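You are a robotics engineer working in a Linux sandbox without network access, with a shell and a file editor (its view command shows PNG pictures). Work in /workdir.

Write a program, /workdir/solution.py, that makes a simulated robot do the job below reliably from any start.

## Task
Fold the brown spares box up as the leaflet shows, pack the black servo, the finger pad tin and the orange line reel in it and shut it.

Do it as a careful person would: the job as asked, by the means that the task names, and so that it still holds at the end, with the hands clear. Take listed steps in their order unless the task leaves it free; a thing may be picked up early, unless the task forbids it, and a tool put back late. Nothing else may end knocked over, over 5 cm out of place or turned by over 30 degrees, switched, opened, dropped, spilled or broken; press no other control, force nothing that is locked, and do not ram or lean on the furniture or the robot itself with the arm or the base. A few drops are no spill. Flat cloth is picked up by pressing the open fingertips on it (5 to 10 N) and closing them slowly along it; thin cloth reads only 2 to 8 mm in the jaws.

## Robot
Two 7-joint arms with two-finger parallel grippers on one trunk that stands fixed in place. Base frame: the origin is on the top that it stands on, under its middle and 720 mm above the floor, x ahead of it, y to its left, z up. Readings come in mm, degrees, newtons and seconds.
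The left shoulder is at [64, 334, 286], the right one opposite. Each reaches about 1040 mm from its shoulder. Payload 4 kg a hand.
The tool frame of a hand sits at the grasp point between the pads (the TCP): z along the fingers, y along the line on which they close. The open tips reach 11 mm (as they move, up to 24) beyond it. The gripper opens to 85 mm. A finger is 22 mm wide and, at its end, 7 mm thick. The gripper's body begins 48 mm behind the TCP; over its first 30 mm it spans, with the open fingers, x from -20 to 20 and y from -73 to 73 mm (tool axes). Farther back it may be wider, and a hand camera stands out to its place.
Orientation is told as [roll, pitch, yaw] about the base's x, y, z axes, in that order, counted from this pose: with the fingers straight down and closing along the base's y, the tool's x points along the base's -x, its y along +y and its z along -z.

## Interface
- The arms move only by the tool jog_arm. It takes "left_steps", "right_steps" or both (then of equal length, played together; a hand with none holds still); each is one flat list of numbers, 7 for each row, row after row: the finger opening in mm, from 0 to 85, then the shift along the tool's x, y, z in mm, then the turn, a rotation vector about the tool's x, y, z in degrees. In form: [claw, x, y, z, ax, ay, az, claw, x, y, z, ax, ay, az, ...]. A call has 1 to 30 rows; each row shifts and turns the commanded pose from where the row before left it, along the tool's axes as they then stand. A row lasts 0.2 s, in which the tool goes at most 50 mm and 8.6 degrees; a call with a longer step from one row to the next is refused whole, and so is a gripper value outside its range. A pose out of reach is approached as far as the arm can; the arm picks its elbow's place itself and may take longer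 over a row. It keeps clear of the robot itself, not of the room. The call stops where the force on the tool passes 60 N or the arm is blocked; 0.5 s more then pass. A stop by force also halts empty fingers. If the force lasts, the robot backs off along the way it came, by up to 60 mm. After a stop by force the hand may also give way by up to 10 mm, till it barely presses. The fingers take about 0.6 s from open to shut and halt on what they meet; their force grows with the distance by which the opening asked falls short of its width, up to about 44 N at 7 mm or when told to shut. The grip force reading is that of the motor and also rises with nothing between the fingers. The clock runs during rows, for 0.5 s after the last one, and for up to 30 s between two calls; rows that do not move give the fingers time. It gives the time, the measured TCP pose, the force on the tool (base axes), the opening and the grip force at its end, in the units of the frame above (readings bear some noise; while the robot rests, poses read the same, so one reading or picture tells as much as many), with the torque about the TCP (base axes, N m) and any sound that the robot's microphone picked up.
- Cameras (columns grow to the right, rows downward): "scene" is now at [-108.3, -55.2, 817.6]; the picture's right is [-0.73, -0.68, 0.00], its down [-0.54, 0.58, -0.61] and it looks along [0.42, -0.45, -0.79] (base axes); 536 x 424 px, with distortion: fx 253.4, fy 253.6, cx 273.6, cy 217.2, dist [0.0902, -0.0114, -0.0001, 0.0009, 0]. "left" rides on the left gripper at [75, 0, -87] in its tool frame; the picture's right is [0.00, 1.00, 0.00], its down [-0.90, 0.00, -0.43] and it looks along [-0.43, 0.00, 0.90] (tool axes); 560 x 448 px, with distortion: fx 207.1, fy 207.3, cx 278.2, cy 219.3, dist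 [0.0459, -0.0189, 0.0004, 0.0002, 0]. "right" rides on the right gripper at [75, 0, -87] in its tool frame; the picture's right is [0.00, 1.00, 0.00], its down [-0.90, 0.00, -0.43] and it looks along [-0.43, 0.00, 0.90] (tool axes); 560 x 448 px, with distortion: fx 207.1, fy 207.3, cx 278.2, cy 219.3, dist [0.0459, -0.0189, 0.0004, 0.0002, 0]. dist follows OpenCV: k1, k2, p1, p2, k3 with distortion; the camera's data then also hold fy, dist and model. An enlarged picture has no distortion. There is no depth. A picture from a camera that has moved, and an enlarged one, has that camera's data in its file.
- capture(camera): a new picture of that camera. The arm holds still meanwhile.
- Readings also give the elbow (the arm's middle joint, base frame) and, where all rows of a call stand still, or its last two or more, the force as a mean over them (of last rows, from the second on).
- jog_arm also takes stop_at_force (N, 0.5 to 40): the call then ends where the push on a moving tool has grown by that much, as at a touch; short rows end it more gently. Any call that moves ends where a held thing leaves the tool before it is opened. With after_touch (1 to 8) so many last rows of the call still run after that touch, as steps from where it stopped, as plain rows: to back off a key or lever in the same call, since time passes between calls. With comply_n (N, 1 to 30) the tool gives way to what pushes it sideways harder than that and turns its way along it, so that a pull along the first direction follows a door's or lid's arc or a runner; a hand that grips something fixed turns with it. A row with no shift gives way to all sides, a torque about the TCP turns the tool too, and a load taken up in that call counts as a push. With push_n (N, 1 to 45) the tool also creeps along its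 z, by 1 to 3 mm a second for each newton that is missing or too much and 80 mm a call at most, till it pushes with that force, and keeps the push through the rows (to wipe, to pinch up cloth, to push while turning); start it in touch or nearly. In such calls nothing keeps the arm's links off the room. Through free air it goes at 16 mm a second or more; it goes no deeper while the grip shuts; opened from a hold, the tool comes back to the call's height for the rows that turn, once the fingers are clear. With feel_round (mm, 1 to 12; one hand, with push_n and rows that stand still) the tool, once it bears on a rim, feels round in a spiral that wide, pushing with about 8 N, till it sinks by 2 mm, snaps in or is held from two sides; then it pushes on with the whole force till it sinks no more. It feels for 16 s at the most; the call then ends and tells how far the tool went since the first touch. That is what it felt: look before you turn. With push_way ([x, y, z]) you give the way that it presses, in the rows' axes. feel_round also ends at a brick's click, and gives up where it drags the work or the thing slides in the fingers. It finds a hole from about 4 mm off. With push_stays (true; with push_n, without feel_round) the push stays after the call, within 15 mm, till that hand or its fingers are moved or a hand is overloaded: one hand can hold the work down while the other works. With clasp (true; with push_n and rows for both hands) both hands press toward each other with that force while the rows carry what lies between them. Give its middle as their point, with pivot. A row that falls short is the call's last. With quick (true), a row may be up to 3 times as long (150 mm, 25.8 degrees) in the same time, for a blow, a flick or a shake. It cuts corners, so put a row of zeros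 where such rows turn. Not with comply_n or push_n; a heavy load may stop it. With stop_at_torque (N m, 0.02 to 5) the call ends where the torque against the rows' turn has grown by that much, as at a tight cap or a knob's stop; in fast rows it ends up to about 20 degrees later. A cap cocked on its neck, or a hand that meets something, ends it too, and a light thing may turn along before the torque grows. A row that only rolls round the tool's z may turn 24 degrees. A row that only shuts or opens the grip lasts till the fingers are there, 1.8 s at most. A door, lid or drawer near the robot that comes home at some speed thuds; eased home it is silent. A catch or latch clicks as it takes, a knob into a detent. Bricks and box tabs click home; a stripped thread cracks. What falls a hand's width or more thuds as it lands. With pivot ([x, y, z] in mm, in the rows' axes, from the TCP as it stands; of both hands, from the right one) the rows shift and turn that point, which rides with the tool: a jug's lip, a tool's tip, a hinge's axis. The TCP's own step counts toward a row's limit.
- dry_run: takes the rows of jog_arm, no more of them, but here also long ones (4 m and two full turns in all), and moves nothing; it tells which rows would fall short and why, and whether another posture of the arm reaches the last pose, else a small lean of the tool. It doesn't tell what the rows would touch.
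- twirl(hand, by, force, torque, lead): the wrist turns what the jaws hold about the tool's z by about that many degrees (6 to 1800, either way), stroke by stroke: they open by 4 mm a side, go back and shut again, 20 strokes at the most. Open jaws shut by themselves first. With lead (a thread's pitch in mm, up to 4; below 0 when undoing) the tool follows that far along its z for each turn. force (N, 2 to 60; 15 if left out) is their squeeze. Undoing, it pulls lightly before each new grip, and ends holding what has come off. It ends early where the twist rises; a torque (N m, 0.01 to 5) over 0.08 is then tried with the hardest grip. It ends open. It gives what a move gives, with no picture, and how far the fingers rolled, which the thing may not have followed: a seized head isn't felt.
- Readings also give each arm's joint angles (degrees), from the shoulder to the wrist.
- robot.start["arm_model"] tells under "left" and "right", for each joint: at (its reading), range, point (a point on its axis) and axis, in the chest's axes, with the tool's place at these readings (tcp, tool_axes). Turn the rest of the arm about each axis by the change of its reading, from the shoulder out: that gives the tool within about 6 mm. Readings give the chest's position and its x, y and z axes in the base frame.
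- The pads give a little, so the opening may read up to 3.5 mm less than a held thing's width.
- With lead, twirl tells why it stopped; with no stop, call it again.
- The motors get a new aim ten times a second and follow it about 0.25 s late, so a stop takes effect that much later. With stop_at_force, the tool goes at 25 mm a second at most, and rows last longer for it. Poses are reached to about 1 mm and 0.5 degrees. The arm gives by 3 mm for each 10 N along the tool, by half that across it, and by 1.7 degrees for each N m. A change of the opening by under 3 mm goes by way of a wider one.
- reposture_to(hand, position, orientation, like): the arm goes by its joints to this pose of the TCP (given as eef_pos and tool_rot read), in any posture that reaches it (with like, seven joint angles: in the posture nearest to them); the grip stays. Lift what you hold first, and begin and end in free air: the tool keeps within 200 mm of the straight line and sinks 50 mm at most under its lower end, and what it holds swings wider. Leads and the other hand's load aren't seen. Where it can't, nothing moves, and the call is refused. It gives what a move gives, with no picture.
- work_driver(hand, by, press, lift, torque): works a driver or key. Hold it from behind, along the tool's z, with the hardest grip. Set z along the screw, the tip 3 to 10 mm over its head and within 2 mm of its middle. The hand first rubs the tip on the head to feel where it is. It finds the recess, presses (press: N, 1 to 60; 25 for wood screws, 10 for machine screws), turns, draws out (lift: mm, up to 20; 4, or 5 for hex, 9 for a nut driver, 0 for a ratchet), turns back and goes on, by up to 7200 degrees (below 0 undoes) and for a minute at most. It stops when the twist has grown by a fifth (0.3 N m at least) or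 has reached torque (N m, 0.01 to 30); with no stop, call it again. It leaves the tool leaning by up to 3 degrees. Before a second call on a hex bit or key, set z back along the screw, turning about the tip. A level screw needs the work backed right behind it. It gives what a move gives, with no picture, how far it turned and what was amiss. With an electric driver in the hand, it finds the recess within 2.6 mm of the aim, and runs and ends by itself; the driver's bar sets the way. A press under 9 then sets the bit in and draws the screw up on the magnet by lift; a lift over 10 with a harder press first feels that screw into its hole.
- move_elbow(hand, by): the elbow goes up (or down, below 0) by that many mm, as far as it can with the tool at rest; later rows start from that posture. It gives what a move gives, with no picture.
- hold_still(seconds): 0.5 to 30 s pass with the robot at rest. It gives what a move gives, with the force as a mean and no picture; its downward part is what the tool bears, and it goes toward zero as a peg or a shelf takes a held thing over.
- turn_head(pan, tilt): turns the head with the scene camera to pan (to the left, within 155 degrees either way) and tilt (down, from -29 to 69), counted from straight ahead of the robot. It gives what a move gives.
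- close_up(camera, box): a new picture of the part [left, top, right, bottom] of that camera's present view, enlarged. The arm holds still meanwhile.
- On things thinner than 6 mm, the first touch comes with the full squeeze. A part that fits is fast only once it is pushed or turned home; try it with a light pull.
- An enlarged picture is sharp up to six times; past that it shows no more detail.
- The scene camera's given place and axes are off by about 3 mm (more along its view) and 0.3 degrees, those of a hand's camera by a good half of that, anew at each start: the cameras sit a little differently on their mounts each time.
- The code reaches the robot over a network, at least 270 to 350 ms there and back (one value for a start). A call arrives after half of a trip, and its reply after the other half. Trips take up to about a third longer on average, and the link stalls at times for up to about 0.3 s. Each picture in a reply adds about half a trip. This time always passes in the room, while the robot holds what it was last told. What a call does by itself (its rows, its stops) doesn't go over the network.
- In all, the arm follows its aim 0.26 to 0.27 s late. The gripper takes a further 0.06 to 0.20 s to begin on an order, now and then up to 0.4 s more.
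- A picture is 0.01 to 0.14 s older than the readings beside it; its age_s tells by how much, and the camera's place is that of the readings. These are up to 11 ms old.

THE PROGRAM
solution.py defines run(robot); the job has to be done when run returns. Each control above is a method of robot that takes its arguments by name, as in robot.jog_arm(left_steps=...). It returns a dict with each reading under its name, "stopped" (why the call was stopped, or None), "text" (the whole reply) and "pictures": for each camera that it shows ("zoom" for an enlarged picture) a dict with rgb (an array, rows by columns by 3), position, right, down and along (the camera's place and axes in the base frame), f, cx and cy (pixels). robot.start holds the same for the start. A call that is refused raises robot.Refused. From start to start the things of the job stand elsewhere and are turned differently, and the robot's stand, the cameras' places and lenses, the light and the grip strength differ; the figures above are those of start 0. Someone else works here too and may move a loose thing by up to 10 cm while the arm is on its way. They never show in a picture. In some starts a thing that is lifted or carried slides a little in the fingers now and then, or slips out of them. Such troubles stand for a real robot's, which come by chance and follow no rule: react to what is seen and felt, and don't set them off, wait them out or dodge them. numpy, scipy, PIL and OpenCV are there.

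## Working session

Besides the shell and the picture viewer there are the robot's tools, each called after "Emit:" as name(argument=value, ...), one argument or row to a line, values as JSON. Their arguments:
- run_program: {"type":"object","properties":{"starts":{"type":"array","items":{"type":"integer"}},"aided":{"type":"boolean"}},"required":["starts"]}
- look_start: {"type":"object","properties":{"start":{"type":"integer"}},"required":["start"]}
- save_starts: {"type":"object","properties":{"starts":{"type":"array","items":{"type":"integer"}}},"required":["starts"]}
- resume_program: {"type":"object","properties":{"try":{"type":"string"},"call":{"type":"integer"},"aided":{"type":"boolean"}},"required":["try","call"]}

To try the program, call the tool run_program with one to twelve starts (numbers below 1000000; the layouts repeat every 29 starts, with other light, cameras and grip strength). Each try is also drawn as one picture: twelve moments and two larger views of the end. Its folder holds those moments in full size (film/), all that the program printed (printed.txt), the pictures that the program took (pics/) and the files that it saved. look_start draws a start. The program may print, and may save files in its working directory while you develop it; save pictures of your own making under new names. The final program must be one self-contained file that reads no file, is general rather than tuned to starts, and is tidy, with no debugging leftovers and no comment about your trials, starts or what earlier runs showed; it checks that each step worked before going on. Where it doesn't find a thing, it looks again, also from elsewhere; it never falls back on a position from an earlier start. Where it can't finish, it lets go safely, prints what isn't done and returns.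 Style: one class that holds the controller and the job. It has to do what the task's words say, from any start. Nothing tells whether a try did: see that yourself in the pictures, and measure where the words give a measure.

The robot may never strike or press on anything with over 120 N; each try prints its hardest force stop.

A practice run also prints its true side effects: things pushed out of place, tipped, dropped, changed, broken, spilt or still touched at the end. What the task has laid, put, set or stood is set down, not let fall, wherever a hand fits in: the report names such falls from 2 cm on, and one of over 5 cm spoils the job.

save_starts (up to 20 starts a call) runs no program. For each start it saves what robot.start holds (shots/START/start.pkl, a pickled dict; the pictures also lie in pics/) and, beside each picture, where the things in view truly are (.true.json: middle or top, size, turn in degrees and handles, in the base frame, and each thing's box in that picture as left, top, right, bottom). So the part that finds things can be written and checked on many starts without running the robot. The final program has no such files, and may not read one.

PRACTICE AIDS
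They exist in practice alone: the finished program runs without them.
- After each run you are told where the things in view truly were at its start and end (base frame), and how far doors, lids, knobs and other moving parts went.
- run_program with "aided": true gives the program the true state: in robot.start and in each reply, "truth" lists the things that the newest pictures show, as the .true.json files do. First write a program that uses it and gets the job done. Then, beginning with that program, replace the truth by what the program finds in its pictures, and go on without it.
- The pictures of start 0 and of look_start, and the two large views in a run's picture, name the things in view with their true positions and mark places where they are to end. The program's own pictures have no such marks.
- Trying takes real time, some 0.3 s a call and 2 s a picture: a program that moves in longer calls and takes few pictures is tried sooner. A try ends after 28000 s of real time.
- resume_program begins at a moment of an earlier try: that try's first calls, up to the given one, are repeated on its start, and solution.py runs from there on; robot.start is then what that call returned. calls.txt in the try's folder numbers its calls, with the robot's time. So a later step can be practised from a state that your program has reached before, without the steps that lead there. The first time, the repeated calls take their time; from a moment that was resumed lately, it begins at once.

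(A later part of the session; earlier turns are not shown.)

Emit:
run_program(
  starts=[0,17,22],
  aided=true,
)

```text
start 0: the program ran to its end; ended at 462 s after 169 calls; force stops 1, the hardest at 69 N; side effects: none; picture: runs/046_start0/film.png
truly, at the start (base frame, mm): brown spares box middle [274.0, -395.0, 2.0], turned 76.0 degrees; black servo middle [477.0, -571.0, 10.0], turned -32.0 degrees; brown spares box inside top [272.0, -394.0, 3.0], turned 76.0 degrees; finger pad tin middle [426.0, -644.0, 10.0], turned 170.0 degrees; orange line reel middle [608.0, -422.0, 10.0], turned 155.0 degrees; leaflet middle [529.0, -107.0, 133.0], turned -44.0 degrees; brown spares box left side middle [247.0, -507.0, 2.0], turned to 0.0 degrees (shut 90.0, open 0.0); brown spares box left front ear middle [366.0, -536.0, 2.0], turned to -0.0 degrees (shut 90.0, open 0.0); brown spares box right side middle [301.0, -282.0, 2.0], turned to 0.0 degrees (shut 90.0, open 0.0); brown spares box left back ear middle [130.0, -479.0, 2.0], turned to 0.0 degrees (shut 90.0, open 0.0); brown spares box right front ear middle [420.0, -311.0, 2.0], turned to -0.0 degrees (shut 90.0, open 0.0); brown spares box right back ear middle [184.0, -253.0, 2.0], turned to 0.0 degrees (shut 90.0, open 0.0)
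truly, at the end (base frame, mm): brown spares box middle [391.0, -433.0, 2.0], turned 61.0 degrees; black servo middle [515.0, -728.0, 10.0], turned -32.0 degrees; brown spares box inside top [390.0, -433.0, 3.0], turned 61.0 degrees; finger pad tin middle [669.0, -640.0, 10.0], turned 169.0 degrees; orange line reel middle [759.0, -491.0, 10.0], turned 166.0 degrees; brown spares box left side middle [346.0, -516.0, 26.0], turned to 84.1 degrees (shut 90.0, open 0.0); leaflet middle [529.0, -107.0, 133.0], turned -44.0 degrees; brown spares box right lid wing middle [231.0, -225.0, 2.0], turned to 0.1 degrees (shut 90.0, open 0.0); brown spares box left front ear middle [443.0, -536.0, 29.0], turned to 86.5 degrees (shut 90.0, open 0.0); brown spares box left back ear middle [281.0, -449.0, 29.0], turned to 97.9 degrees (shut 90.0, open 0.0); brown spares box left lid wing middle [129.0, -411.0, 2.0], turned to 0.0 degrees (shut 90.0, open 0.0); brown spares box inner wall middle [502.0, -494.0, 69.0], turned to 18.2 degrees (shut 90.0, open 0.0); brown spares box wall top middle [505.0, -496.0, 42.0], turned to 30.3 degrees (shut 90.0, open 0.0); brown spares box front wall middle [490.0, -488.0, 20.0], turned to 49.1 degrees (shut 90.0, open 0.0); brown spares box lid flap middle [85.0, -266.0, 2.0], turned to 0.0 degrees (shut 90.0, open 0.0); brown spares box back wall middle [285.0, -375.0, 2.0], turned to 0.0 degrees (shut 90.0, open 0.0)
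truly, parts that move: brown spares box left side turns from 90 (shut) to 0 (open) degrees: 0 at the start, 0 to 160.8 on the way, 84.1 at the end; brown spares box left front ear turns from 90 (shut) to 0 (open) degrees: -0 at the start, -77.1 to 153.2 on the way, 86.5 at the end; brown spares box right side turns from 90 (shut) to 0 (open) degrees: 0 at the start, 0 to 160.7 on the way, 84 at the end; brown spares box left back ear turns from 90 (shut) to 0 (open) degrees: 0 at the start, -77.1 to 171.9 on the way, 97.9 at the end; brown spares box right front ear turns from 90 (shut) to 0 (open) degrees: -0 at the start, -76.7 to 149.4 on the way, 84.2 at the end; brown spares box right back ear turns from 90 (shut) to 0 (open) degrees: 0 at the start, -76.7 to 170.8 on the way, 97 at the end; brown spares box inner wall turns from 90 (shut) to 0 (open) degrees: 0 at the start, 0 to 35.7 on the way, 18.2 at the end; brown spares box wall top turns from 90 (shut) to 0 (open) degrees: -0 at the start, -0 to 58.1 on the way, 30.3 at the end
end 462.2 ['left back ear'] setbacks 4

start 17: the program ran to its end; ended at 1020 s after 378 calls; force stops 0; side effects: none; picture: runs/046_start17/film.png
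truly, at the start (base frame, mm): brown spares box middle [259.0, 289.0, 2.0], turned 17.0 degrees; black servo middle [91.0, -174.0, 10.0], turned -64.0 degrees; brown spares box inside top [258.0, 291.0, 3.0], turned 17.0 degrees; finger pad tin middle [96.0, 142.0, 10.0], turned 12.0 degrees; orange line reel middle [238.0, -94.0, 10.0], turned 108.0 degrees; leaflet middle [530.0, 357.0, 133.0], turned -88.0 degrees; brown spares box right lid wing middle [288.0, 551.0, 2.0], turned to 0.0 degrees (shut 90.0, open 0.0); brown spares box inner wall middle [311.0, 121.0, 2.0], turned to 0.0 degrees (shut 90.0, open 0.0); brown spares box right back ear middle [333.0, 439.0, 2.0], turned to 0.0 degrees (shut 90.0, open 0.0); brown spares box wall top middle [303.0, 147.0, 2.0], turned to -0.0 degrees (shut 90.0, open 0.0); brown spares box front wall middle [295.0, 173.0, 2.0], turned to -0.0 degrees (shut 90.0, open 0.0); brown spares box right front ear middle [406.0, 207.0, 2.0], turned to -0.0 degrees (shut 90.0, open 0.0); brown spares box left front ear middle [185.0, 138.0, 2.0], turned to -0.0 degrees (shut 90.0, open 0.0); brown spares box right side middle [370.0, 324.0, 2.0], turned to 0.0 degrees (shut 90.0, open 0.0); brown spares box lid middle [188.0, 516.0, 2.0], turned to 0.0 degrees (shut 90.0, open 0.0); brown spares box back wall middle [223.0, 405.0, 2.0], turned to -0.0 degrees (shut 90.0, open 0.0)
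truly, at the end (base frame, mm): leaflet middle [530.0, 357.0, 133.0], turned -88.0 degrees; brown spares box back wall middle [325.0, -90.0, 26.0], turned to 87.5 degrees (shut 90.0, open 0.0); brown spares box left lid wing middle [328.0, -216.0, 29.0], turned to 99.5 degrees (shut 90.0, open 0.0); brown spares box lid middle [388.0, -156.0, 48.0], turned to 94.1 degrees (shut 90.0, open 0.0); brown spares box left side middle [326.0, -224.0, 26.0], turned to 89.5 degrees (shut 90.0, open 0.0); brown spares box right side middle [459.0, -98.0, 26.0], turned to 89.5 degrees (shut 90.0, open 0.0)
truly, parts that move: brown spares box right lid wing turns from 90 (shut) to 0 (open) degrees: 0 at the start, 0 to 172 on the way, 89.8 at the end; brown spares box inner wall turns from 90 (shut) to 0 (open) degrees: 0 at the start, 0 to 109.3 on the way, 92.6 at the end; brown spares box right back ear turns from 90 (shut) to 0 (open) degrees: 0 at the start, -73.2 to 159.2 on the way, 89.5 at the end; brown spares box wall top turns from 90 (shut) to 0 (open) degrees: -0 at the start, -0 to 97 on the way, 86.5 at the end; brown spares box front wall turns from 90 (shut) to 0 (open) degrees: -0 at the start, -0.1 to 90.7 on the way, 89.4 at the end; brown spares box right front ear turns from 90 (shut) to 0 (open) degrees: -0 at the start, -67.1 to 149.8 on the way, 89.6 at the end; brown spares box left front ear turns from 90 (shut) to 0 (open) degrees: -0 at the start, -78.1 to 147 on the way, 89.6 at the end; brown spares box right side turns from 90 (shut) to 0 (open) degrees: 0 at the start, 0 to 159.5 on the way, 89.5 at the end
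end 1019.8 ['lid'] setbacks 3

start 22: the program ran to its end; ended at 136 s after 23 calls; force stops 0; side effects: none; picture: runs/046_start22/film.png
truly, at the start (base frame, mm): brown spares box middle [302.0, -366.0, 2.0], turned 64.0 degrees; black servo middle [438.0, -623.0, 10.0], turned 22.0 degrees; brown spares box inside top [300.0, -366.0, 3.0], turned 64.0 degrees; finger pad tin middle [540.0, -514.0, 10.0], turned -79.0 degrees; orange line reel middle [651.0, -454.0, 10.0], turned 101.0 degrees; brown spares box right front ear middle [463.0, -317.0, 2.0], turned to -0.0 degrees (shut 90.0, open 0.0); leaflet middle [569.0, -141.0, 133.0], turned -48.0 degrees; brown spares box wall top middle [436.0, -433.0, 2.0], turned to -0.0 degrees (shut 90.0, open 0.0); brown spares box inner wall middle [460.0, -445.0, 2.0], turned to 0.0 degrees (shut 90.0, open 0.0); brown spares box front wall middle [411.0, -420.0, 2.0], turned to -0.0 degrees (shut 90.0, open 0.0); brown spares box right side middle [354.0, -262.0, 2.0], turned to 0.0 degrees (shut 90.0, open 0.0); brown spares box left front ear middle [360.0, -525.0, 2.0], turned to -0.0 degrees (shut 90.0, open 0.0); brown spares box left side middle [250.0, -470.0, 2.0], turned to 0.0 degrees (shut 90.0, open 0.0); brown spares box right back ear middle [245.0, -209.0, 2.0], turned to 0.0 degrees (shut 90.0, open 0.0); brown spares box back wall middle [193.0, -312.0, 2.0], turned to -0.0 degrees (shut 90.0, open 0.0); tape roll middle [330.0, 259.0, 562.0], turned -45.0 degrees
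truly, at the end (base frame, mm): brown spares box middle [302.0, -366.0, 2.0], turned 64.0 degrees; black servo middle [438.0, -623.0, 10.0], turned 22.0 degrees; brown spares box inside top [300.0, -366.0, 3.0], turned 64.0 degrees; finger pad tin middle [540.0, -514.0, 10.0], turned -79.0 degrees; orange line reel middle [651.0, -454.0, 10.0], turned 101.0 degrees; leaflet middle [569.0, -141.0, 133.0], turned -48.0 degrees; brown spares box inner wall middle [460.0, -445.0, 2.0], turned to 0.0 degrees (shut 90.0, open 0.0); brown spares box wall top middle [436.0, -433.0, 2.0], turned to -0.0 degrees (shut 90.0, open 0.0); brown spares box front wall middle [411.0, -420.0, 2.0], turned to -0.0 degrees (shut 90.0, open 0.0); brown spares box right front ear middle [463.0, -317.0, 2.0], turned to -0.0 degrees (shut 90.0, open 0.0); brown spares box left front ear middle [360.0, -525.0, 2.0], turned to -0.0 degrees (shut 90.0, open 0.0); brown spares box right side middle [354.0, -262.0, 2.0], turned to 0.0 degrees (shut 90.0, open 0.0); brown spares box left side middle [250.0, -470.0, 2.0], turned to 0.0 degrees (shut 90.0, open 0.0); brown spares box back wall middle [193.0, -312.0, 2.0], turned to -0.0 degrees (shut 90.0, open 0.0); brown spares box right back ear middle [245.0, -209.0, 2.0], turned to 0.0 degrees (shut 90.0, open 0.0)
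truly, parts that move: brown spares box right front ear turns from 90 (shut) to 0 (open) degrees: -0 at the start, -0 to -0 on the way, -0 at the end; brown spares box wall top turns from 90 (shut) to 0 (open) degrees: -0 at the start, -0 to -0 on the way, -0 at the end; brown spares box inner wall turns from 90 (shut) to 0 (open) degrees: 0 at the start, 0 to 0 on the way, 0 at the end; brown spares box front wall turns from 90 (shut) to 0 (open) degrees: -0 at the start, -0 to -0 on the way, -0 at the end; brown spares box right side turns from 90 (shut) to 0 (open) degrees: 0 at the start, 0 to 0 on the way, 0 at the end; brown spares box left front ear turns from 90 (shut) to 0 (open) degrees: -0 at the start, -0 to -0 on the way, -0 at the end; brown spares box left side turns from 90 (shut) to 0 (open) degrees: 0 at the start, 0 to 0 on the way, 0 at the end; brown spares box right back ear turns from 90 (shut) to 0 (open) degrees: 0 at the start, 0 to 0 on the way, 0 at the end
end 136.2 [] setbacks 5
```

```bash
cd /workdir; cat runs/046_start22/log.txt | cut -c1-220; echo; cat runs/046_start17/log.txt | cut -c1-200 | grep -v "   \. " 
```

```text
2 1.9 survey [ 228.  -328.    62.8] [ 570.5 -134.     0. ] {'BS': array([ 444., -622.]), 'FPT': array([ 540., -510.]), 'OLR': array([ 644., -442.])}
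   leaflet error [1.5 7. ] -1.9
2 PLAN [228, -328, 63]RS,LS,RFE,LFE,RBE [382, -345, 54]LBE,FW,RLW,LLW,LF,BW,lid cpu 54
2 2 CARRY black servo [ 444. -622.] 80
3 35 CARRY black servo [ 444. -622.] 80
   in must_move < bring < bring < carry < carry < park < clear_way < slide_to
4 36   . setback: a move ended early (out of reach): |  
8 38   box [ 226.5 -330.5   63.5] moved 3.7 err [-1.1 -1.4] -0.5 
8 PLAN [226, -330, 64]RS,LS,RFE,LFE,RBE [371, -356, 59]LBE,FW,RLW,LLW,LF,BW,lid cpu 86
8 38 CARRY black servo [ 444. -622.] 80
9 71 CARRY black servo [ 444. -622.] 80
   in must_move < bring < bring < carry < carry < park < clear_way < slide_to
10 73   . setback: a move ended early (out of reach): |  
14 74   box [ 226.5 -331.    63.5] moved 0.5 err [-1.5 -1.6] -0.5 
14 PLAN [317, -406, 64]RS,LS,RFE,LFE,RBE,LBE,FW,RLW [360, -356, 61]LLW,LF,BW,lid cpu 111
14 74 CARRY black servo [ 444. -622.] 80
15 101 CARRY black servo [ 444. -622.] 80
   in must_move < bring < bring < carry < carry < park < clear_way < slide_to
16 103   . setback: a move ended early (out of reach): |  
20 104   box [ 226.5 -331.5   63.5] moved 0.5 err [-2.  -1.8] -0.5 
20 PLAN [317, -406, 64]RS,LS,RFE,LFE,RBE,LBE,FW,RLW [275, -310, 11]LLW,LF,BW,lid cpu 138
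20 104 CARRY black servo [ 444. -622.] 80
21 133 CARRY black servo [ 444. -622.] 80
   in must_move < bring < bring < carry < carry < park < clear_way < slide_to
22 135   . setback: a move ended early (out of reach): |  
23 STOP jog_arm stopped in row 2 (left hand): the arm was blocked; the commanded pose is now the measured one
23 KEY the left upper arm leant on something, up to 16 N 
   in must_move < bring < bring
23 136   . setback: a move ended early (stopped in row 2 (left hand): the arm was blocked; the commanded pose is now the measured one): |  
Not finished, as too many setbacks. Not folded: right side, left side, right front ear, left front ear, right back ear, left back ear, front wall, right lid wing, left lid wing, lid flap, back wall, lid. Not packed: blac
END 136.2 cpu 139 [] 

2 1.4 survey [230.  370.   17.8] [528.  357.5   0. ] {'BS': array([  88., -170.]), 'FPT': array([ 96., 146.]), 'OLR': array([232., -90.])}
   leaflet error [-2.   0.5] -0.1
2 PLAN [198, 209, 18]RS,LS,RFE,RBE,LBE [256, 287, 16]LFE,FW,RLW,LF [307, 104, 9]LLW,BW,lid cpu 67
2 1 CARRY finger pad tin [ 96. 146.] 80
  elbow right 46 34.7 23.6
5 39   finger pad tin [ 94.5 143.5   0. ] 0 err [-1.5  1.5] -0 tilt 0
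11 STOP jog_arm stopped in row 9 (right hand): the force on the tool changed by as much as was asked; the commanded pose now l
14 58   finger pad tin [ 461. -277.    0.] 0 err [0. 1.] -0 tilt 0
14 58 CARRY orange line reel [232. -90.] 73
16 65   orange line reel [242.  -94.5   0. ] 0 err [ 4.  -0.5] 0 tilt 0
23 STOP jog_arm stopped in row 10 (left hand): the force on the tool changed by as much as was asked; the commanded pose now l
26 82   orange line reel [ 250.  -311.5    0. ] 0 err [2.  3.5] 0 tilt 0
26 82 SLIDE right 8 at [-50.   -0.   27.2] z [ 0.  0. -1.]
29 94   box [235.  370.   17.2] moved 5.2 err [ 1.5 -0.7] 0.2 
33 102   box [198.2 243.6  35.9] moved 64.4 err [  6.5 -18.9] 19.9  OVERRIDDEN
33 102 SLIDE right 4 at [-50.   60.   27.2] z [ 0.  0. -1.]
36 106   box [212.6 277.3  15.6] moved 4.7 err [0.2 4.5] -0.4 
40 113   box [201.2 227.6  17.2] moved 19.2 err [-0.1  3.5] 0.2 
40 113 SLIDE right 2 at [-50.   60.   27.2] z [ 0.  0. -1.]
42 115   box [201.7 228.1  17.2] moved 0.7 err [0.5 3.9] 0.2 
46 120   box [196.7 215.1  18. ] moved 6.5 err [-0.6  3.5] 0.0 
  elbow left 69 -41.8 -15.3
51 134   box [195.7 212.1  17.7] moved 3.2 err [-2.8  1. ] -0.2 
51 134 STEP RS 16 left at [164. -40.] -180 [1, -24] hold [-78. -23.] 88 [-13, 17]
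60 155   box [195.2 211.6  17.7] moved 0.7 err [-3.2  1.6] -0.2 
  elbow right 47 -33.1 -18.3
65 170   box [200.7 214.1  17.4] moved 6.1 err [2.3 2.3] -0.6 
65 170 STEP LS 11 right at [-164.   30.] 180 [-1, 0] hold [55. 36.] -2 [16, 15]
74 192   box [199.7 212.1  17.5] moved 2.3 err [1.9 0.4] -0.5 
  elbow right 46 37.2 25.5
79 208   box [196.7 211.6  17.9] moved 3.2 err [-0.6  0.8] -0.1 
79 208 STEP RFE 25 left at [143. -95.] -5 [1, -10] hold [-54.  33.] -1 [-23, -4]
85 224   box [196.2 209.6  18.2] moved 2.3 err [ 0.1 -0.3] 0.2 
  elbow right 46 -32.7 -15.8
90 236   box [198.2 209.1  17.9] moved 2.3 err [ 1.3 -1.4] -0.1 RFE69/84
90 236 STEP RBE 19 left at [140. 102.] 6 [17, -8] hold [-47. -36.] 135 [-5, -3]
96 252   box [192.7 170.1   7.6] moved 50.0 err [ 0.5 -1.3] -0.4 RFE20/84
   in fold
100 258   box [192.7 170.1   7.6] moved 0.0 err [ 0.5 -1.3] -0.4 RFE16/84
100 PLAN [257, 199, 27]LFE,RBE,LBE,FW,LF [265, -25, 0]RLW,LLW,BW,lid cpu 125
100 258 CARRY black servo [  88. -170.] 80
  elbow left 50 47.4 28.3
  elbow left 72 -45.6 -17.7
106 306   black servo [  87.5 -174.5    0. ] 296 err [-3.5 -0.5] -0 tilt 0
108 312   black servo [  91. -179.    0.] 294 err [ 0. -5.] -2 tilt 0
114 STOP jog_arm stopped in row 9 (left hand): the force on the tool changed by as much as was asked; the commanded pose now li
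117 328   black servo [   8. -188.    0.] 210 err [-4. -1.] -1 tilt 0
117 328 SLIDE right 5 at [91.5 -0.  50.2] z [ 0.  0. -1.]
120 340   box [189.2 169.6   8. ] moved 3.7 err [-2.4 -1.3] 0.4 RFE21/84
126 351   box [255.7 195.9  27. ] moved 3.8 err [-2.4 -1.1] -0.0 RFE24/84
  elbow left 62 50.9 23.6
131 362   box [260.7 200.9  26.5] moved 7.2 err [3.6 1.1] -0.5 RFE24/84 RS92/84
131 362 STEP LFE 14 right at [-140. -102.] 6 [-17, 8] hold [52.  7.] -3 [17, 18]
137 378   box [290.7 254.9  14.7] moved 71.1 err [3.1 0.9] -0.3 RS93/84
   in fold
141 385   box [290.7 254.9  14.7] moved 0.0 err [3.1 0.9] -0.3 RS92/84
141 PLAN [292, 67, 54]LFE,RBE,LBE,FW,RLW,LF [317, 59, 15]LLW,BW,lid cpu 179
141 385 SLIDE left 11 at [-91.5   1.1  49.5] z [-0.   0.2 -1. ]
144 423   box [292.7 251.4  15.7] moved 5.0 err [ 5.6 -3. ] 0.7 LBE-46/-37 RS92/84
150 437   box [294.3  71.6  54.2] moved 5.0 err [ 5.8 -2.7] 0.2 RS94/84
154 446   box [289.8  70.1  54.5] moved 4.8 err [2.3 0.1] 0.5 RFE100/84 RS64/84
154 446 STEP LFE 32 right at [-143.  -95.] -175 [-1, -10] hold [ 5. 69.] -180 [12, -1]
160 462   box [289.8  68.6  54.3] moved 1.5 err [ 1.5 -1.6] 0.3 LFE94/83 RBE26/34 RFE102/84 RS64/84
  elbow left 48 40.9 21.4
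165 475   box [291.3  69.1  54. ] moved 1.9 err [ 2.2 -2.6] -0.0 LFE46/83 RBE26/34 RFE102/84 RS70/84
165 475 STEP RBE 31 left at [140.  99.] 5 [9, -4] hold [ -4. -76.] -135 [-11, -14]
171 492   box [295.8  78.6  50.7] moved 14.3 err [ 1.3 -1.5] -0.3 RBE16/79 LFE46/83 RFE102/84
   in fold
175 498   box [296.3  78.6  50.6] moved 0.6 err [ 1.4 -1.9] -0.4 RBE18/79 LFE46/83 RFE102/84
175 PLAN [336, -103, 42]RBE,LBE,FW,RLW,LLW,LF,BW,lid cpu 216
175 498 CARRY finger pad tin [ 461. -277.] 80
178 531   finger pad tin [ 462. -280.    0.] 0 err [ 1. -2.] -0 tilt 0
185 STOP jog_arm stopped in row 9 (left hand): the force on the tool changed by as much as was asked; the commanded pose now li
188 552   finger pad tin [ 130.5 -216.5    0. ] 0 err [-0.5 -0.5] 0 tilt 0
188 552 CARRY orange line reel [ 250.  -311.5] 80
191 558   orange line reel [ 251. -311.    0.] 0 err [3. 4.] 0 tilt 0
198 STOP jog_arm stopped in row 10 (left hand): the force on the tool changed by as much as was asked; the commanded pose now l
201 573   orange line reel [ 220.  -310.5    0. ] 0 err [2.  3.5] 0 tilt 0
201 573 SLIDE right 9 at [91.5 45.  50.2] z [ 0.  0. -1.]
204 585   box [291.8  76.1  51.1] moved 5.4 err [-2.6  0. ] 0.1 RBE54/79 LFE46/83 RFE102/84
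210 598   box [ 332.  -104.5   42.4] moved 4.2 err [-3.4  0.7] 0.4 RBE54/79 LFE46/83 RFE102/84
214 607   box [ 336.  -102.5   42.2] moved 4.5 err [ 0.6 -0.5] 0.2 RBE54/79 RFE102/84
214 607 STEP RBE 34 left at [144.  99.] 4 [11, 6] hold [  2. -71.] 0 [4, -3]
220 623   box [ 335.5 -102.    42.1] moved 0.8 err [0.3 0.2] 0.1 RFE102/84
225 636   box [ 335.5 -103.5   42.4] moved 1.9 err [-0.1 -0.9] 0.4 RBE27/90 RFE102/84
225 636 STEP LBE 32 left at [-143.   95.] 175 [-1, 10] hold [  2. -71.] 0 [4, -3]
231 651   box [ 335.5 -103.    42.4] moved 0.5 err [ 0.2 -0.5] 0.4 RBE62/90 RFE102/84
  elbow left 56 -38.1 -11.4
236 666   box [ 336.5 -101.    41.2] moved 4.4 err [0.4 0.3] -0.8 RBE62/90 RFE102/84 LS69/82
236 666 STEP FW 12 right at [   3. -222.] 90 [7, -1] hold [-3. 94.] 43 [-7, 20]
261 726   box [332.5 -96.   40.9] moved 6.4 err [-0.2  5.9] -1.1 WT75/87 IW45/92 RBE62/90 RFE102/90
265 742   box [ 334.5 -103.    42.2] moved 8.2 err [-1.6 -0.6] -0.1 RBE62/90
265 742 STEP RLW 18 right at [152. 209.] 0 [1, -12] hold [-42. 218.] -178 [-23, 9]
276 766   box [ 335.  -102.    42.1] moved 1.2 err [-1.4 -1. ] -0.2 RLW108/100 RBE62/90
280 772   box [ 334.  -101.    42.3] moved 1.6 err [-1.1  0.5] 0.0 RLW108/100 RBE66/90
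280 772 STEP LLW 20 left at [-152.  232.] 180 [-1, 0] hold [ 56. 205.] 1 [8, -22]
292 797   box [ 334.  -102.    42.4] moved 1.1 err [-0.9  0.5] 0.0 LLW90/101 RBE66/90
297 813   box [ 338.5 -100.5   42.7] moved 4.8 err [ 3.8 -1.5] 0.3 RBE66/90
297 813 STEP LF 14 right at [-22. 394.] 90 [0, 1] hold [  6. 165.] 0 [13, 1]
305 835   box [339.  -99.   43.2] moved 2.2 err [ 3.1 -2.3] 0.2 RLW108/100 RBE66/90
305 835 CARRY black servo [   8. -188.] 1
  elbow right 54 52.7 30.7
309 854   black servo [   9. -187.    0.] 210 err [-3.  0.] -1 tilt 0
316 STOP jog_arm stopped in row 10 (left hand): the force on the tool changed by as much as was asked; the commanded pose now l
319 873   black servo [ 364. -120.    3.] 120 err [-2.  1.] -89 tilt 0
319 873 CARRY finger pad tin [ 130.5 -216.5] 1
322 882   finger pad tin [ 135.  -214.5    0. ] 0 err [4.  1.5] 0 tilt 0
  elbow left 55 39.6 24.6
330 STOP jog_arm stopped in row 10 (left hand): the force on the tool changed by as much as was asked; the commanded pose now l
333 902   finger pad tin [ 376.5 -187.5    3. ] 0 err [0.5 3.5] -0 tilt 0
333 902 CARRY orange line reel [ 220.  -310.5] 1
336 908   orange line reel [ 222. -311.    0.] 0 err [4. 3.] 0 tilt 0
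343 STOP jog_arm stopped in row 10 (left hand): the force on the tool changed by as much as was asked; the commanded pose now l
346 927   orange line reel [ 424. -141.    3.] 0 err [4. 2.] 0 tilt 0
350 933   box [334.5 -98.   43.3] moved 4.6 err [0.7 1.5] 0.3 LF81/59 RBE66/90
350 933 STEP BW 30 left at [ 88. 275.] -90 [0, -8] hold [-40. -61.] -90 [-1, -2]
358 952   box [334.  -99.   43.7] moved 1.6 err [1.6 1.2] 0.7 BW34/0 LF80/59 LLW114/101 RLW98/90 RBE66/90
364 967   box [324.  -87.   43.2] moved 15.7 WIDE err [ 1.8 16.8] 0.2 BW34/0 LF93/59 LLW114/101 RLW99/90 RBE66/90 OVERRIDDEN
364 967 STEP lid 5 left at [ -8. 365.] 88 [-20, 10] hold [   0. -117.] -90 [0, -22]
376 1006   box [332.4 -96.3  43.2] moved 4.5 err [1.  3.6] 0.2 LLW114/100 RLW99/90
The box is folded, packed and shut.
END 1019.8 cpu 284 ['lid'] 
```

```bash
cd /workdir; cat /tmp/fa.txt /tmp/fb.txt; cat runs/046_start0/log.txt | cut -c1-220
```

```text
== 1 end 568.0000000000001 ['lid'] setbacks 0
== 3 end 667.8000000000011 ['lid'] setbacks 0
== 5 end 29.700000000000003 [] setbacks 1
== 7 end 538.3000000000002 ['lid'] setbacks 0
== 9 end 548.0000000000002 ['lid'] setbacks 0
== 11 end 541.5 ['lid'] setbacks 0
== 13 end 568.7000000000003 ['lid'] setbacks 0
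== 15 end 530.0 ['lid'] setbacks 0
== 17 end 604.1000000000006 ['lid'] setbacks 0
== 19 end 551.9000000000003 ['lid'] setbacks 0
== 21 end 507.7999999999999 ['lid flap'] setbacks 1
== 23 end 552.6000000000001 ['lid'] setbacks 0
== 25 end 7.9 [] setbacks 1
== 27 end 538.8000000000002 ['lid'] setbacks 0
== 2 end 575.8000000000003 ['lid'] setbacks 0
== 4 end 532.2 ['lid'] setbacks 0
== 6 end 539.9000000000004 ['lid'] setbacks 0
== 8 end 586.9000000000002 ['lid'] setbacks 0
== 10 end 527.7 ['lid'] setbacks 0
== 12 end 514.9000000000001 ['lid'] setbacks 0
== 14 end 530.4999999999999 ['lid'] setbacks 0
== 16 end 532.7 ['lid'] setbacks 0
== 18 end 527.4999999999999 ['lid'] setbacks 0
== 20 end 511.59999999999997 ['lid'] setbacks 0
== 22 end 532.3999999999999 ['lid'] setbacks 0
== 24 end 553.9000000000001 ['lid'] setbacks 0
== 26 end 541.8 ['lid'] setbacks 0
== 28 end 541.8000000000001 ['lid'] setbacks 0
2 1.6 survey [ 194. -378.   77.] [ 527.5 -106.5    0. ] {'BS': array([ 480., -582.]), 'FPT': array([ 432., -650.]), 'OLR': array([ 596., -422.])}
   leaflet error [-1.5  0.5] -0.2
2 PLAN [274, -381, 77]RS,LS,RFE,LFE,RBE,LBE,FW [386, -343, 60]RLW,LLW,LF,BW,lid cpu 47
2 2 CARRY black servo [ 480. -582.] 70
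4 38   black servo [ 478. -571.    0.] -28 err [1. 0.] 4 tilt 0
6 42   black servo [ 478.5 -572.5    0. ] -30 err [ 1.5 -1.5] 2 tilt 0
12 STOP jog_arm stopped in row 10 (right hand): the force on the tool changed by as much as was asked; the commanded pose now 
12 56   . set down: r tip[-270.6 -311.     4.5] e[0 0 0] F[1 1 0] w41.2/43.6 |  
15 59   black servo [ 516. -729.    0.] -32 err [ 1. -1.] 0 tilt 0
15 59 CARRY orange line reel [ 596. -422.] 65
17 64   orange line reel [ 608.5 -421.5    0. ] 0 err [0.5 0.5] 0 tilt 0
23 STOP jog_arm stopped in row 10 (right hand): the force on the tool changed by as much as was asked; the commanded pose now 
23 77   . set down: r tip[  20.4 -495.     8.6] e[0 0 0] F[0 0 1] w49.7/36.6 |  
26 80   orange line reel [ 759.5 -490.     0. ] 0 err [0.5 1. ] 0 tilt 0
26 80 SLIDE left 5 at [ 7.5 63.6 29.5] z [-0.3 -0.1 -0.9]
29 89   box [ 193.5 -372.    76.5] moved 6.2 err [ 3.1 -1.5] 0.5 
33 96   box [ 254.7 -382.2   76.2] moved 19.7 err [ 2.4 -0.8] 0.2 
33 96 SLIDE left 2 at [ 7.1 64.2 29.5] z [-0.3 -0.2 -0.9]
36 100   box [ 255.7 -382.2   76.2] moved 1.0 err [ 2.6 -1.7] 0.2 
40 106   box [ 268.2 -382.7   76.4] moved 6.3 err [ 2.9 -0.2] 0.4 
44 111   box [ 270.2 -384.7   76.4] moved 2.8 err [ 1.5 -2.6] 0.4 
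44 111 STEP RS 20 left at [164.  35.] 180 [1, 12] hold [-83.  30.] -132 [-25, 0]
45 114   . down: l tip[162.6  30.3   0.6] e[1 0 2] F[2 0 2] r tip[-70.5  32.    5.4] e[ 0  0 10] F[ 0  3 30] |  
46 117   . push: l tip[150.   30.4   0.6] e[11 -3 -3] F[13 -2  1] r tip[-70.5  31.9   5.3] e[-5 -1 11] F[-9  1 31] |  
47 120   . pried: l tip[141.9  30.9  26.9] e[13 -4 -2] F[16  0  4] r tip[-70.6  31.9   5.3] e[-5 -1 11] F[-9  0 30] | RS32 
48 126   . upright: l tip[98.8 30.2 36.8] e[ 3 -1  1] F[ 5 -2  1] r tip[-71.6  31.5   5.3] e[-3 -1 10] F[-7  1 30] | RS94 
49 128   . over 151.0: l tip[70.1 30.4 20.5] e[ 5 -4 17] F[15  4 23] r tip[-71.6  31.5   5.3] e[-3 -1 10] F[-6  1 30] | RS148 RFE-29 RBE-29 
50 130   . over 163.3: l tip[66.7 30.3 13.7] e[ 2 -4 16] F[10  1 20] r tip[-71.6  31.5   5.3] e[-3 -1 10] F[-6  0 30] | RS161 RFE-77 RBE-77 
53 132   box [ 270.7 -384.2   76. ] moved 1.3 err [ 0.6 -3.2] 0.0 
53 132   . done right side: | RS84 RFE-37 RBE-37 
  elbow left 63 45.5 18.0
58 146   box [ 266.7 -386.2   76.1] moved 4.5 err [-2.2  0.2] 0.1 
58 146 STEP LS 13 right at [-164.  -65.] 180 [-1, -12] hold [ 35. -53.] -3 [17, 18]
59 STOP jog_arm stopped in row 11 (left hand): the arm was blocked; the commanded pose is now the measured one
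   in must_move < pry < fold_flap < fold
59 152   . setback: a move ended early (stopped in row 11 (left hand): the arm was blocked; the commanded pose is now the measured one): |  
64 156   box [ 266.7 -386.7   76. ] moved 0.6 err [-1.9  0.3] 0.0 
64 PLAN [319, -397, 61]LS,RFE,LFE,RBE,LBE,FW,RLW [386, -343, 60]LLW,LF,BW,lid cpu 89
64 156 CARRY finger pad tin [ 432. -650.] 58
66 187   finger pad tin [ 425.  -643.5    0. ] 0 err [-1.   0.5] 0 tilt 0
72 STOP jog_arm stopped in row 10 (right hand): the force on the tool changed by as much as was asked; the commanded pose now 
72 199   . set down: r tip[-147.6 -369.6    7.1] e[0 0 0] F[ 0 -1  0] w48.3/35.2 |  
75 202   finger pad tin [ 669.  -638.5    0. ] 0 err [0.  1.5] 0 tilt 0
75 202 SLIDE left 4 at [91.5 -2.6 47.4] z [-0.  -0.5 -0.9]
79 215   box [ 271.7 -386.7   75.2] moved 5.5 err [-1.8 -4.5] -0.8 RBE-26/-37
85 227   box [ 318.6 -397.5   60.4] moved 1.5 err [-1.7 -6.4] -0.6 RBE-26/-37
90 240   box [ 315.6 -393.5   61. ] moved 5.3 err [ 1.3 -1.8] -0.0 RBE-29/-37
90 240 STEP LS 24 right at [-164.   25.] 180 [-1, -12] hold [55. 37.] -2 [16, 17]
91 244   . down: r tip[-159.7   31.2    1.8] e[1 1 2] F[ 1  0 -1] l tip[49.2 31.1  5.4] e[-6 -7 37] F[ 6 11 38] |  
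92 247   . push: r tip[-152.7   31.2    1.7] e[-9  0  1] F[-18   2   0] l tip[49.1 30.6  5.3] e[  2 -13  34] F[ 9  3 34] |  
93 250   . pried: r tip[-142.3   30.8   30.7] e[-8 -1  3] F[-14   0   4] l tip[49.3 30.5  5.3] e[  3 -13  34] F[ 9  2 34] | LS38 
94 255   . upright: r tip[-101.3   29.8   37.1] e[-1 -1  2] F[-4  1  1] l tip[49.2 30.4  5.4] e[ -3 -11  35] F[ 7  6 36] | LS96 
95 258   . over 151.5: r tip[-70.4  30.2  22.5] e[-5 -2 11] F[-12  -1  23] l tip[49.2 30.3  5.3] e[ -3 -11  35] F[ 7  5 36] | LS149 LFE-30 LBE-30 
96 259   . over 164.3: r tip[-66.6  30.1  14.8] e[-1 -2 10] F[-5 -2 21] l tip[49.2 30.3  5.3] e[ -3 -11  35] F[ 7  6 35] | LS161 LFE-77 LBE-77 
99 263   box [ 313.6 -392.    61.1] moved 2.5 err [0.5 1.1] 0.1 
99 263   . done left side: | LS84 LFE-37 LBE-37 
  elbow right 55 -36.6 -20.5
104 275   box [ 312.1 -393.5   61.1] moved 2.1 err [-1.6  1.7] 0.1 
104 275 STEP RFE 11 right at [143. -95.] -5 [1, -10] hold [ 5. 43.] -2 [11, 18]
106 286   . swept: r tip[ 54.7 -54.5  10.3] e[0 0 3] F[-1  0 -1] l tip[ 1.8 35.2  4.8] e[-2 -4 21] F[ 3  3 20] | RS82 RFE149 
110 291   box [ 313.6 -394.    61.5] moved 1.9 err [-0.2 -0.8] 0.5 
110 291   . done right front ear: | RFE84 
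114 301   box [ 312.6 -394.5   61.1] moved 1.6 err [-1.7 -0.1] 0.1 RS93/82
114 301 STEP LFE 25 right at [-141.  -97.] -175 [-3, -2] hold [52.  7.] -3 [17, 18]
116 312   . swept: r tip[-52.4 -58.9  10.4] e[1 1 4] F[ 0 -1  2] l tip[47.5 -0.6  5.6] e[-1 -5 21] F[ 3  2 19] | LS91 LFE153 
120 317   box [ 314.1 -395.    61.6] moved 2.2 err [ 0.2 -1.2] 0.6 RS94/82
120 317   . done left front ear: | LS85 LFE86 
  elbow left 71 -42.1 -14.5
  elbow right 45 37.9 20.6
126 334   box [ 312.6 -390.5   61.4] moved 4.8 err [3.  2.3] 0.4 
126 334 STEP RBE 25 left at [145. 104.] -175 [24, 2] hold [-47. -36.] 135 [-5, -3]
128 345   . swept: l tip[37.6 60.1 10.6] e[-1  1  0] F[-1 -1  1] r tip[-45.  -33.6   2.5] e[ 0 -2  8] F[-1  0 14] | RS74 RBE171 
132 350   box [ 312.1 -390.    60.7] moved 2.0 err [1.9 1.6] -0.3 
132 350   . done right back ear: | RS70 RBE97 
136 361   box [ 312.1 -393.5   60.4] moved 3.7 err [-1.7 -0.1] -0.6 
136 361 STEP LBE 9 right at [-140.  102.] 174 [-17, -8] hold [ 50. -26.] -2 [12, 21]
138 373   . swept: r tip[-44.4  68.6   9.6] e[-1  1  2] F[0 0 1] l tip[ 47.8 -38.3   5. ] e[-1 -7 21] F[ 5 -1 19] | LS72 LBE172 | box [ 5. -6.] 0.6  
142 378   box [ 317.1 -393.5   60.7] moved 5.1 err [-2.  -0.6] -0.3 
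142 378   . done left back ear: | LS70 LBE98 
  elbow left 55 38.8 17.2
147 391   box [ 314.6 -393.    61.6] moved 3.7 err [-1.5  1.9] 0.6 
147 391 STEP FW 22 right at [   0. -222.] -90 [0, -1] hold [ 5. 94.] -2 [11, 18]
148 396   . down: r tip[   0.1 -218.2   -0.3] e[0 0 2] F[0 0 3] l tip[ 1.7 85.4  4.5] e[-6 -8 35] F[ 5  6 35] |  
149 398   . push: r tip[  -0.3 -212.5   -0. ] e[ -1 -11   5] F[  0 -17   1] l tip[ 1.6 85.4  4.5] e[-10  -3  32] F[ 2  9 32] |  
150 402   . pried: r tip[  -0.7 -197.6   36.2] e[ -1 -10   9] F[  1 -14   9] l tip[ 1.5 85.7  4.6] e[-10  -3  32] F[ 2  8 33] | IW30 WT17 
151 405   . seat: r tip[   1.8 -218.5    1.8] e[ 2 -1 -1] F[ 0  0 -1] l tip[ 1.5 85.7  4.6] e[-9 -6 33] F[ 1  3 32] | IW11 WT3 
152 412   . rolled: r tip[  1.9 -94.   68.2] e[ 2 -1  2] F[ 0 -1  4] l tip[ 1.5 85.7  4.6] e[-9 -6 33] F[ 1  4 32] | LFE90 RFE90 IW36 WT53 FW66 
153 417   . over: r tip[  2.2 -64.7  54.3] e[  2 -10  11] F[ 0 -8 17] l tip[ 1.4 85.7  4.6] e[-9 -6 33] F[ 1  3 32] | LS83 LFE122 RS83 RFE122 IW32 WT56 FW93 
154 STOP jog_arm stopped in row 5 (right hand): the force on the tool passed its limit at 69 N (the readings are from after the
   in must_move < roll_front < fold
154 419   . setback: a move ended early (stopped in row 5 (right hand): the force on the tool passed its limit at 69 N (the readings are from after the stop); the commanded pose is now the measured one): | LFE95 RFE95 IW
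   in find_box < find_box
161 428   . setback: the box was not seen: | LFE86 RFE84 IW18 WT30 FW49 
   in find_box < find_box
167 445   . setback: the box was not seen: |  
Not finished, as too many setbacks. Not folded: front wall, right lid wing, left lid wing, lid flap, back wall, lid. Not packed: black servo, finger pad tin, orange line reel.
END 462.2 cpu 142 ['left back ear'] 
```

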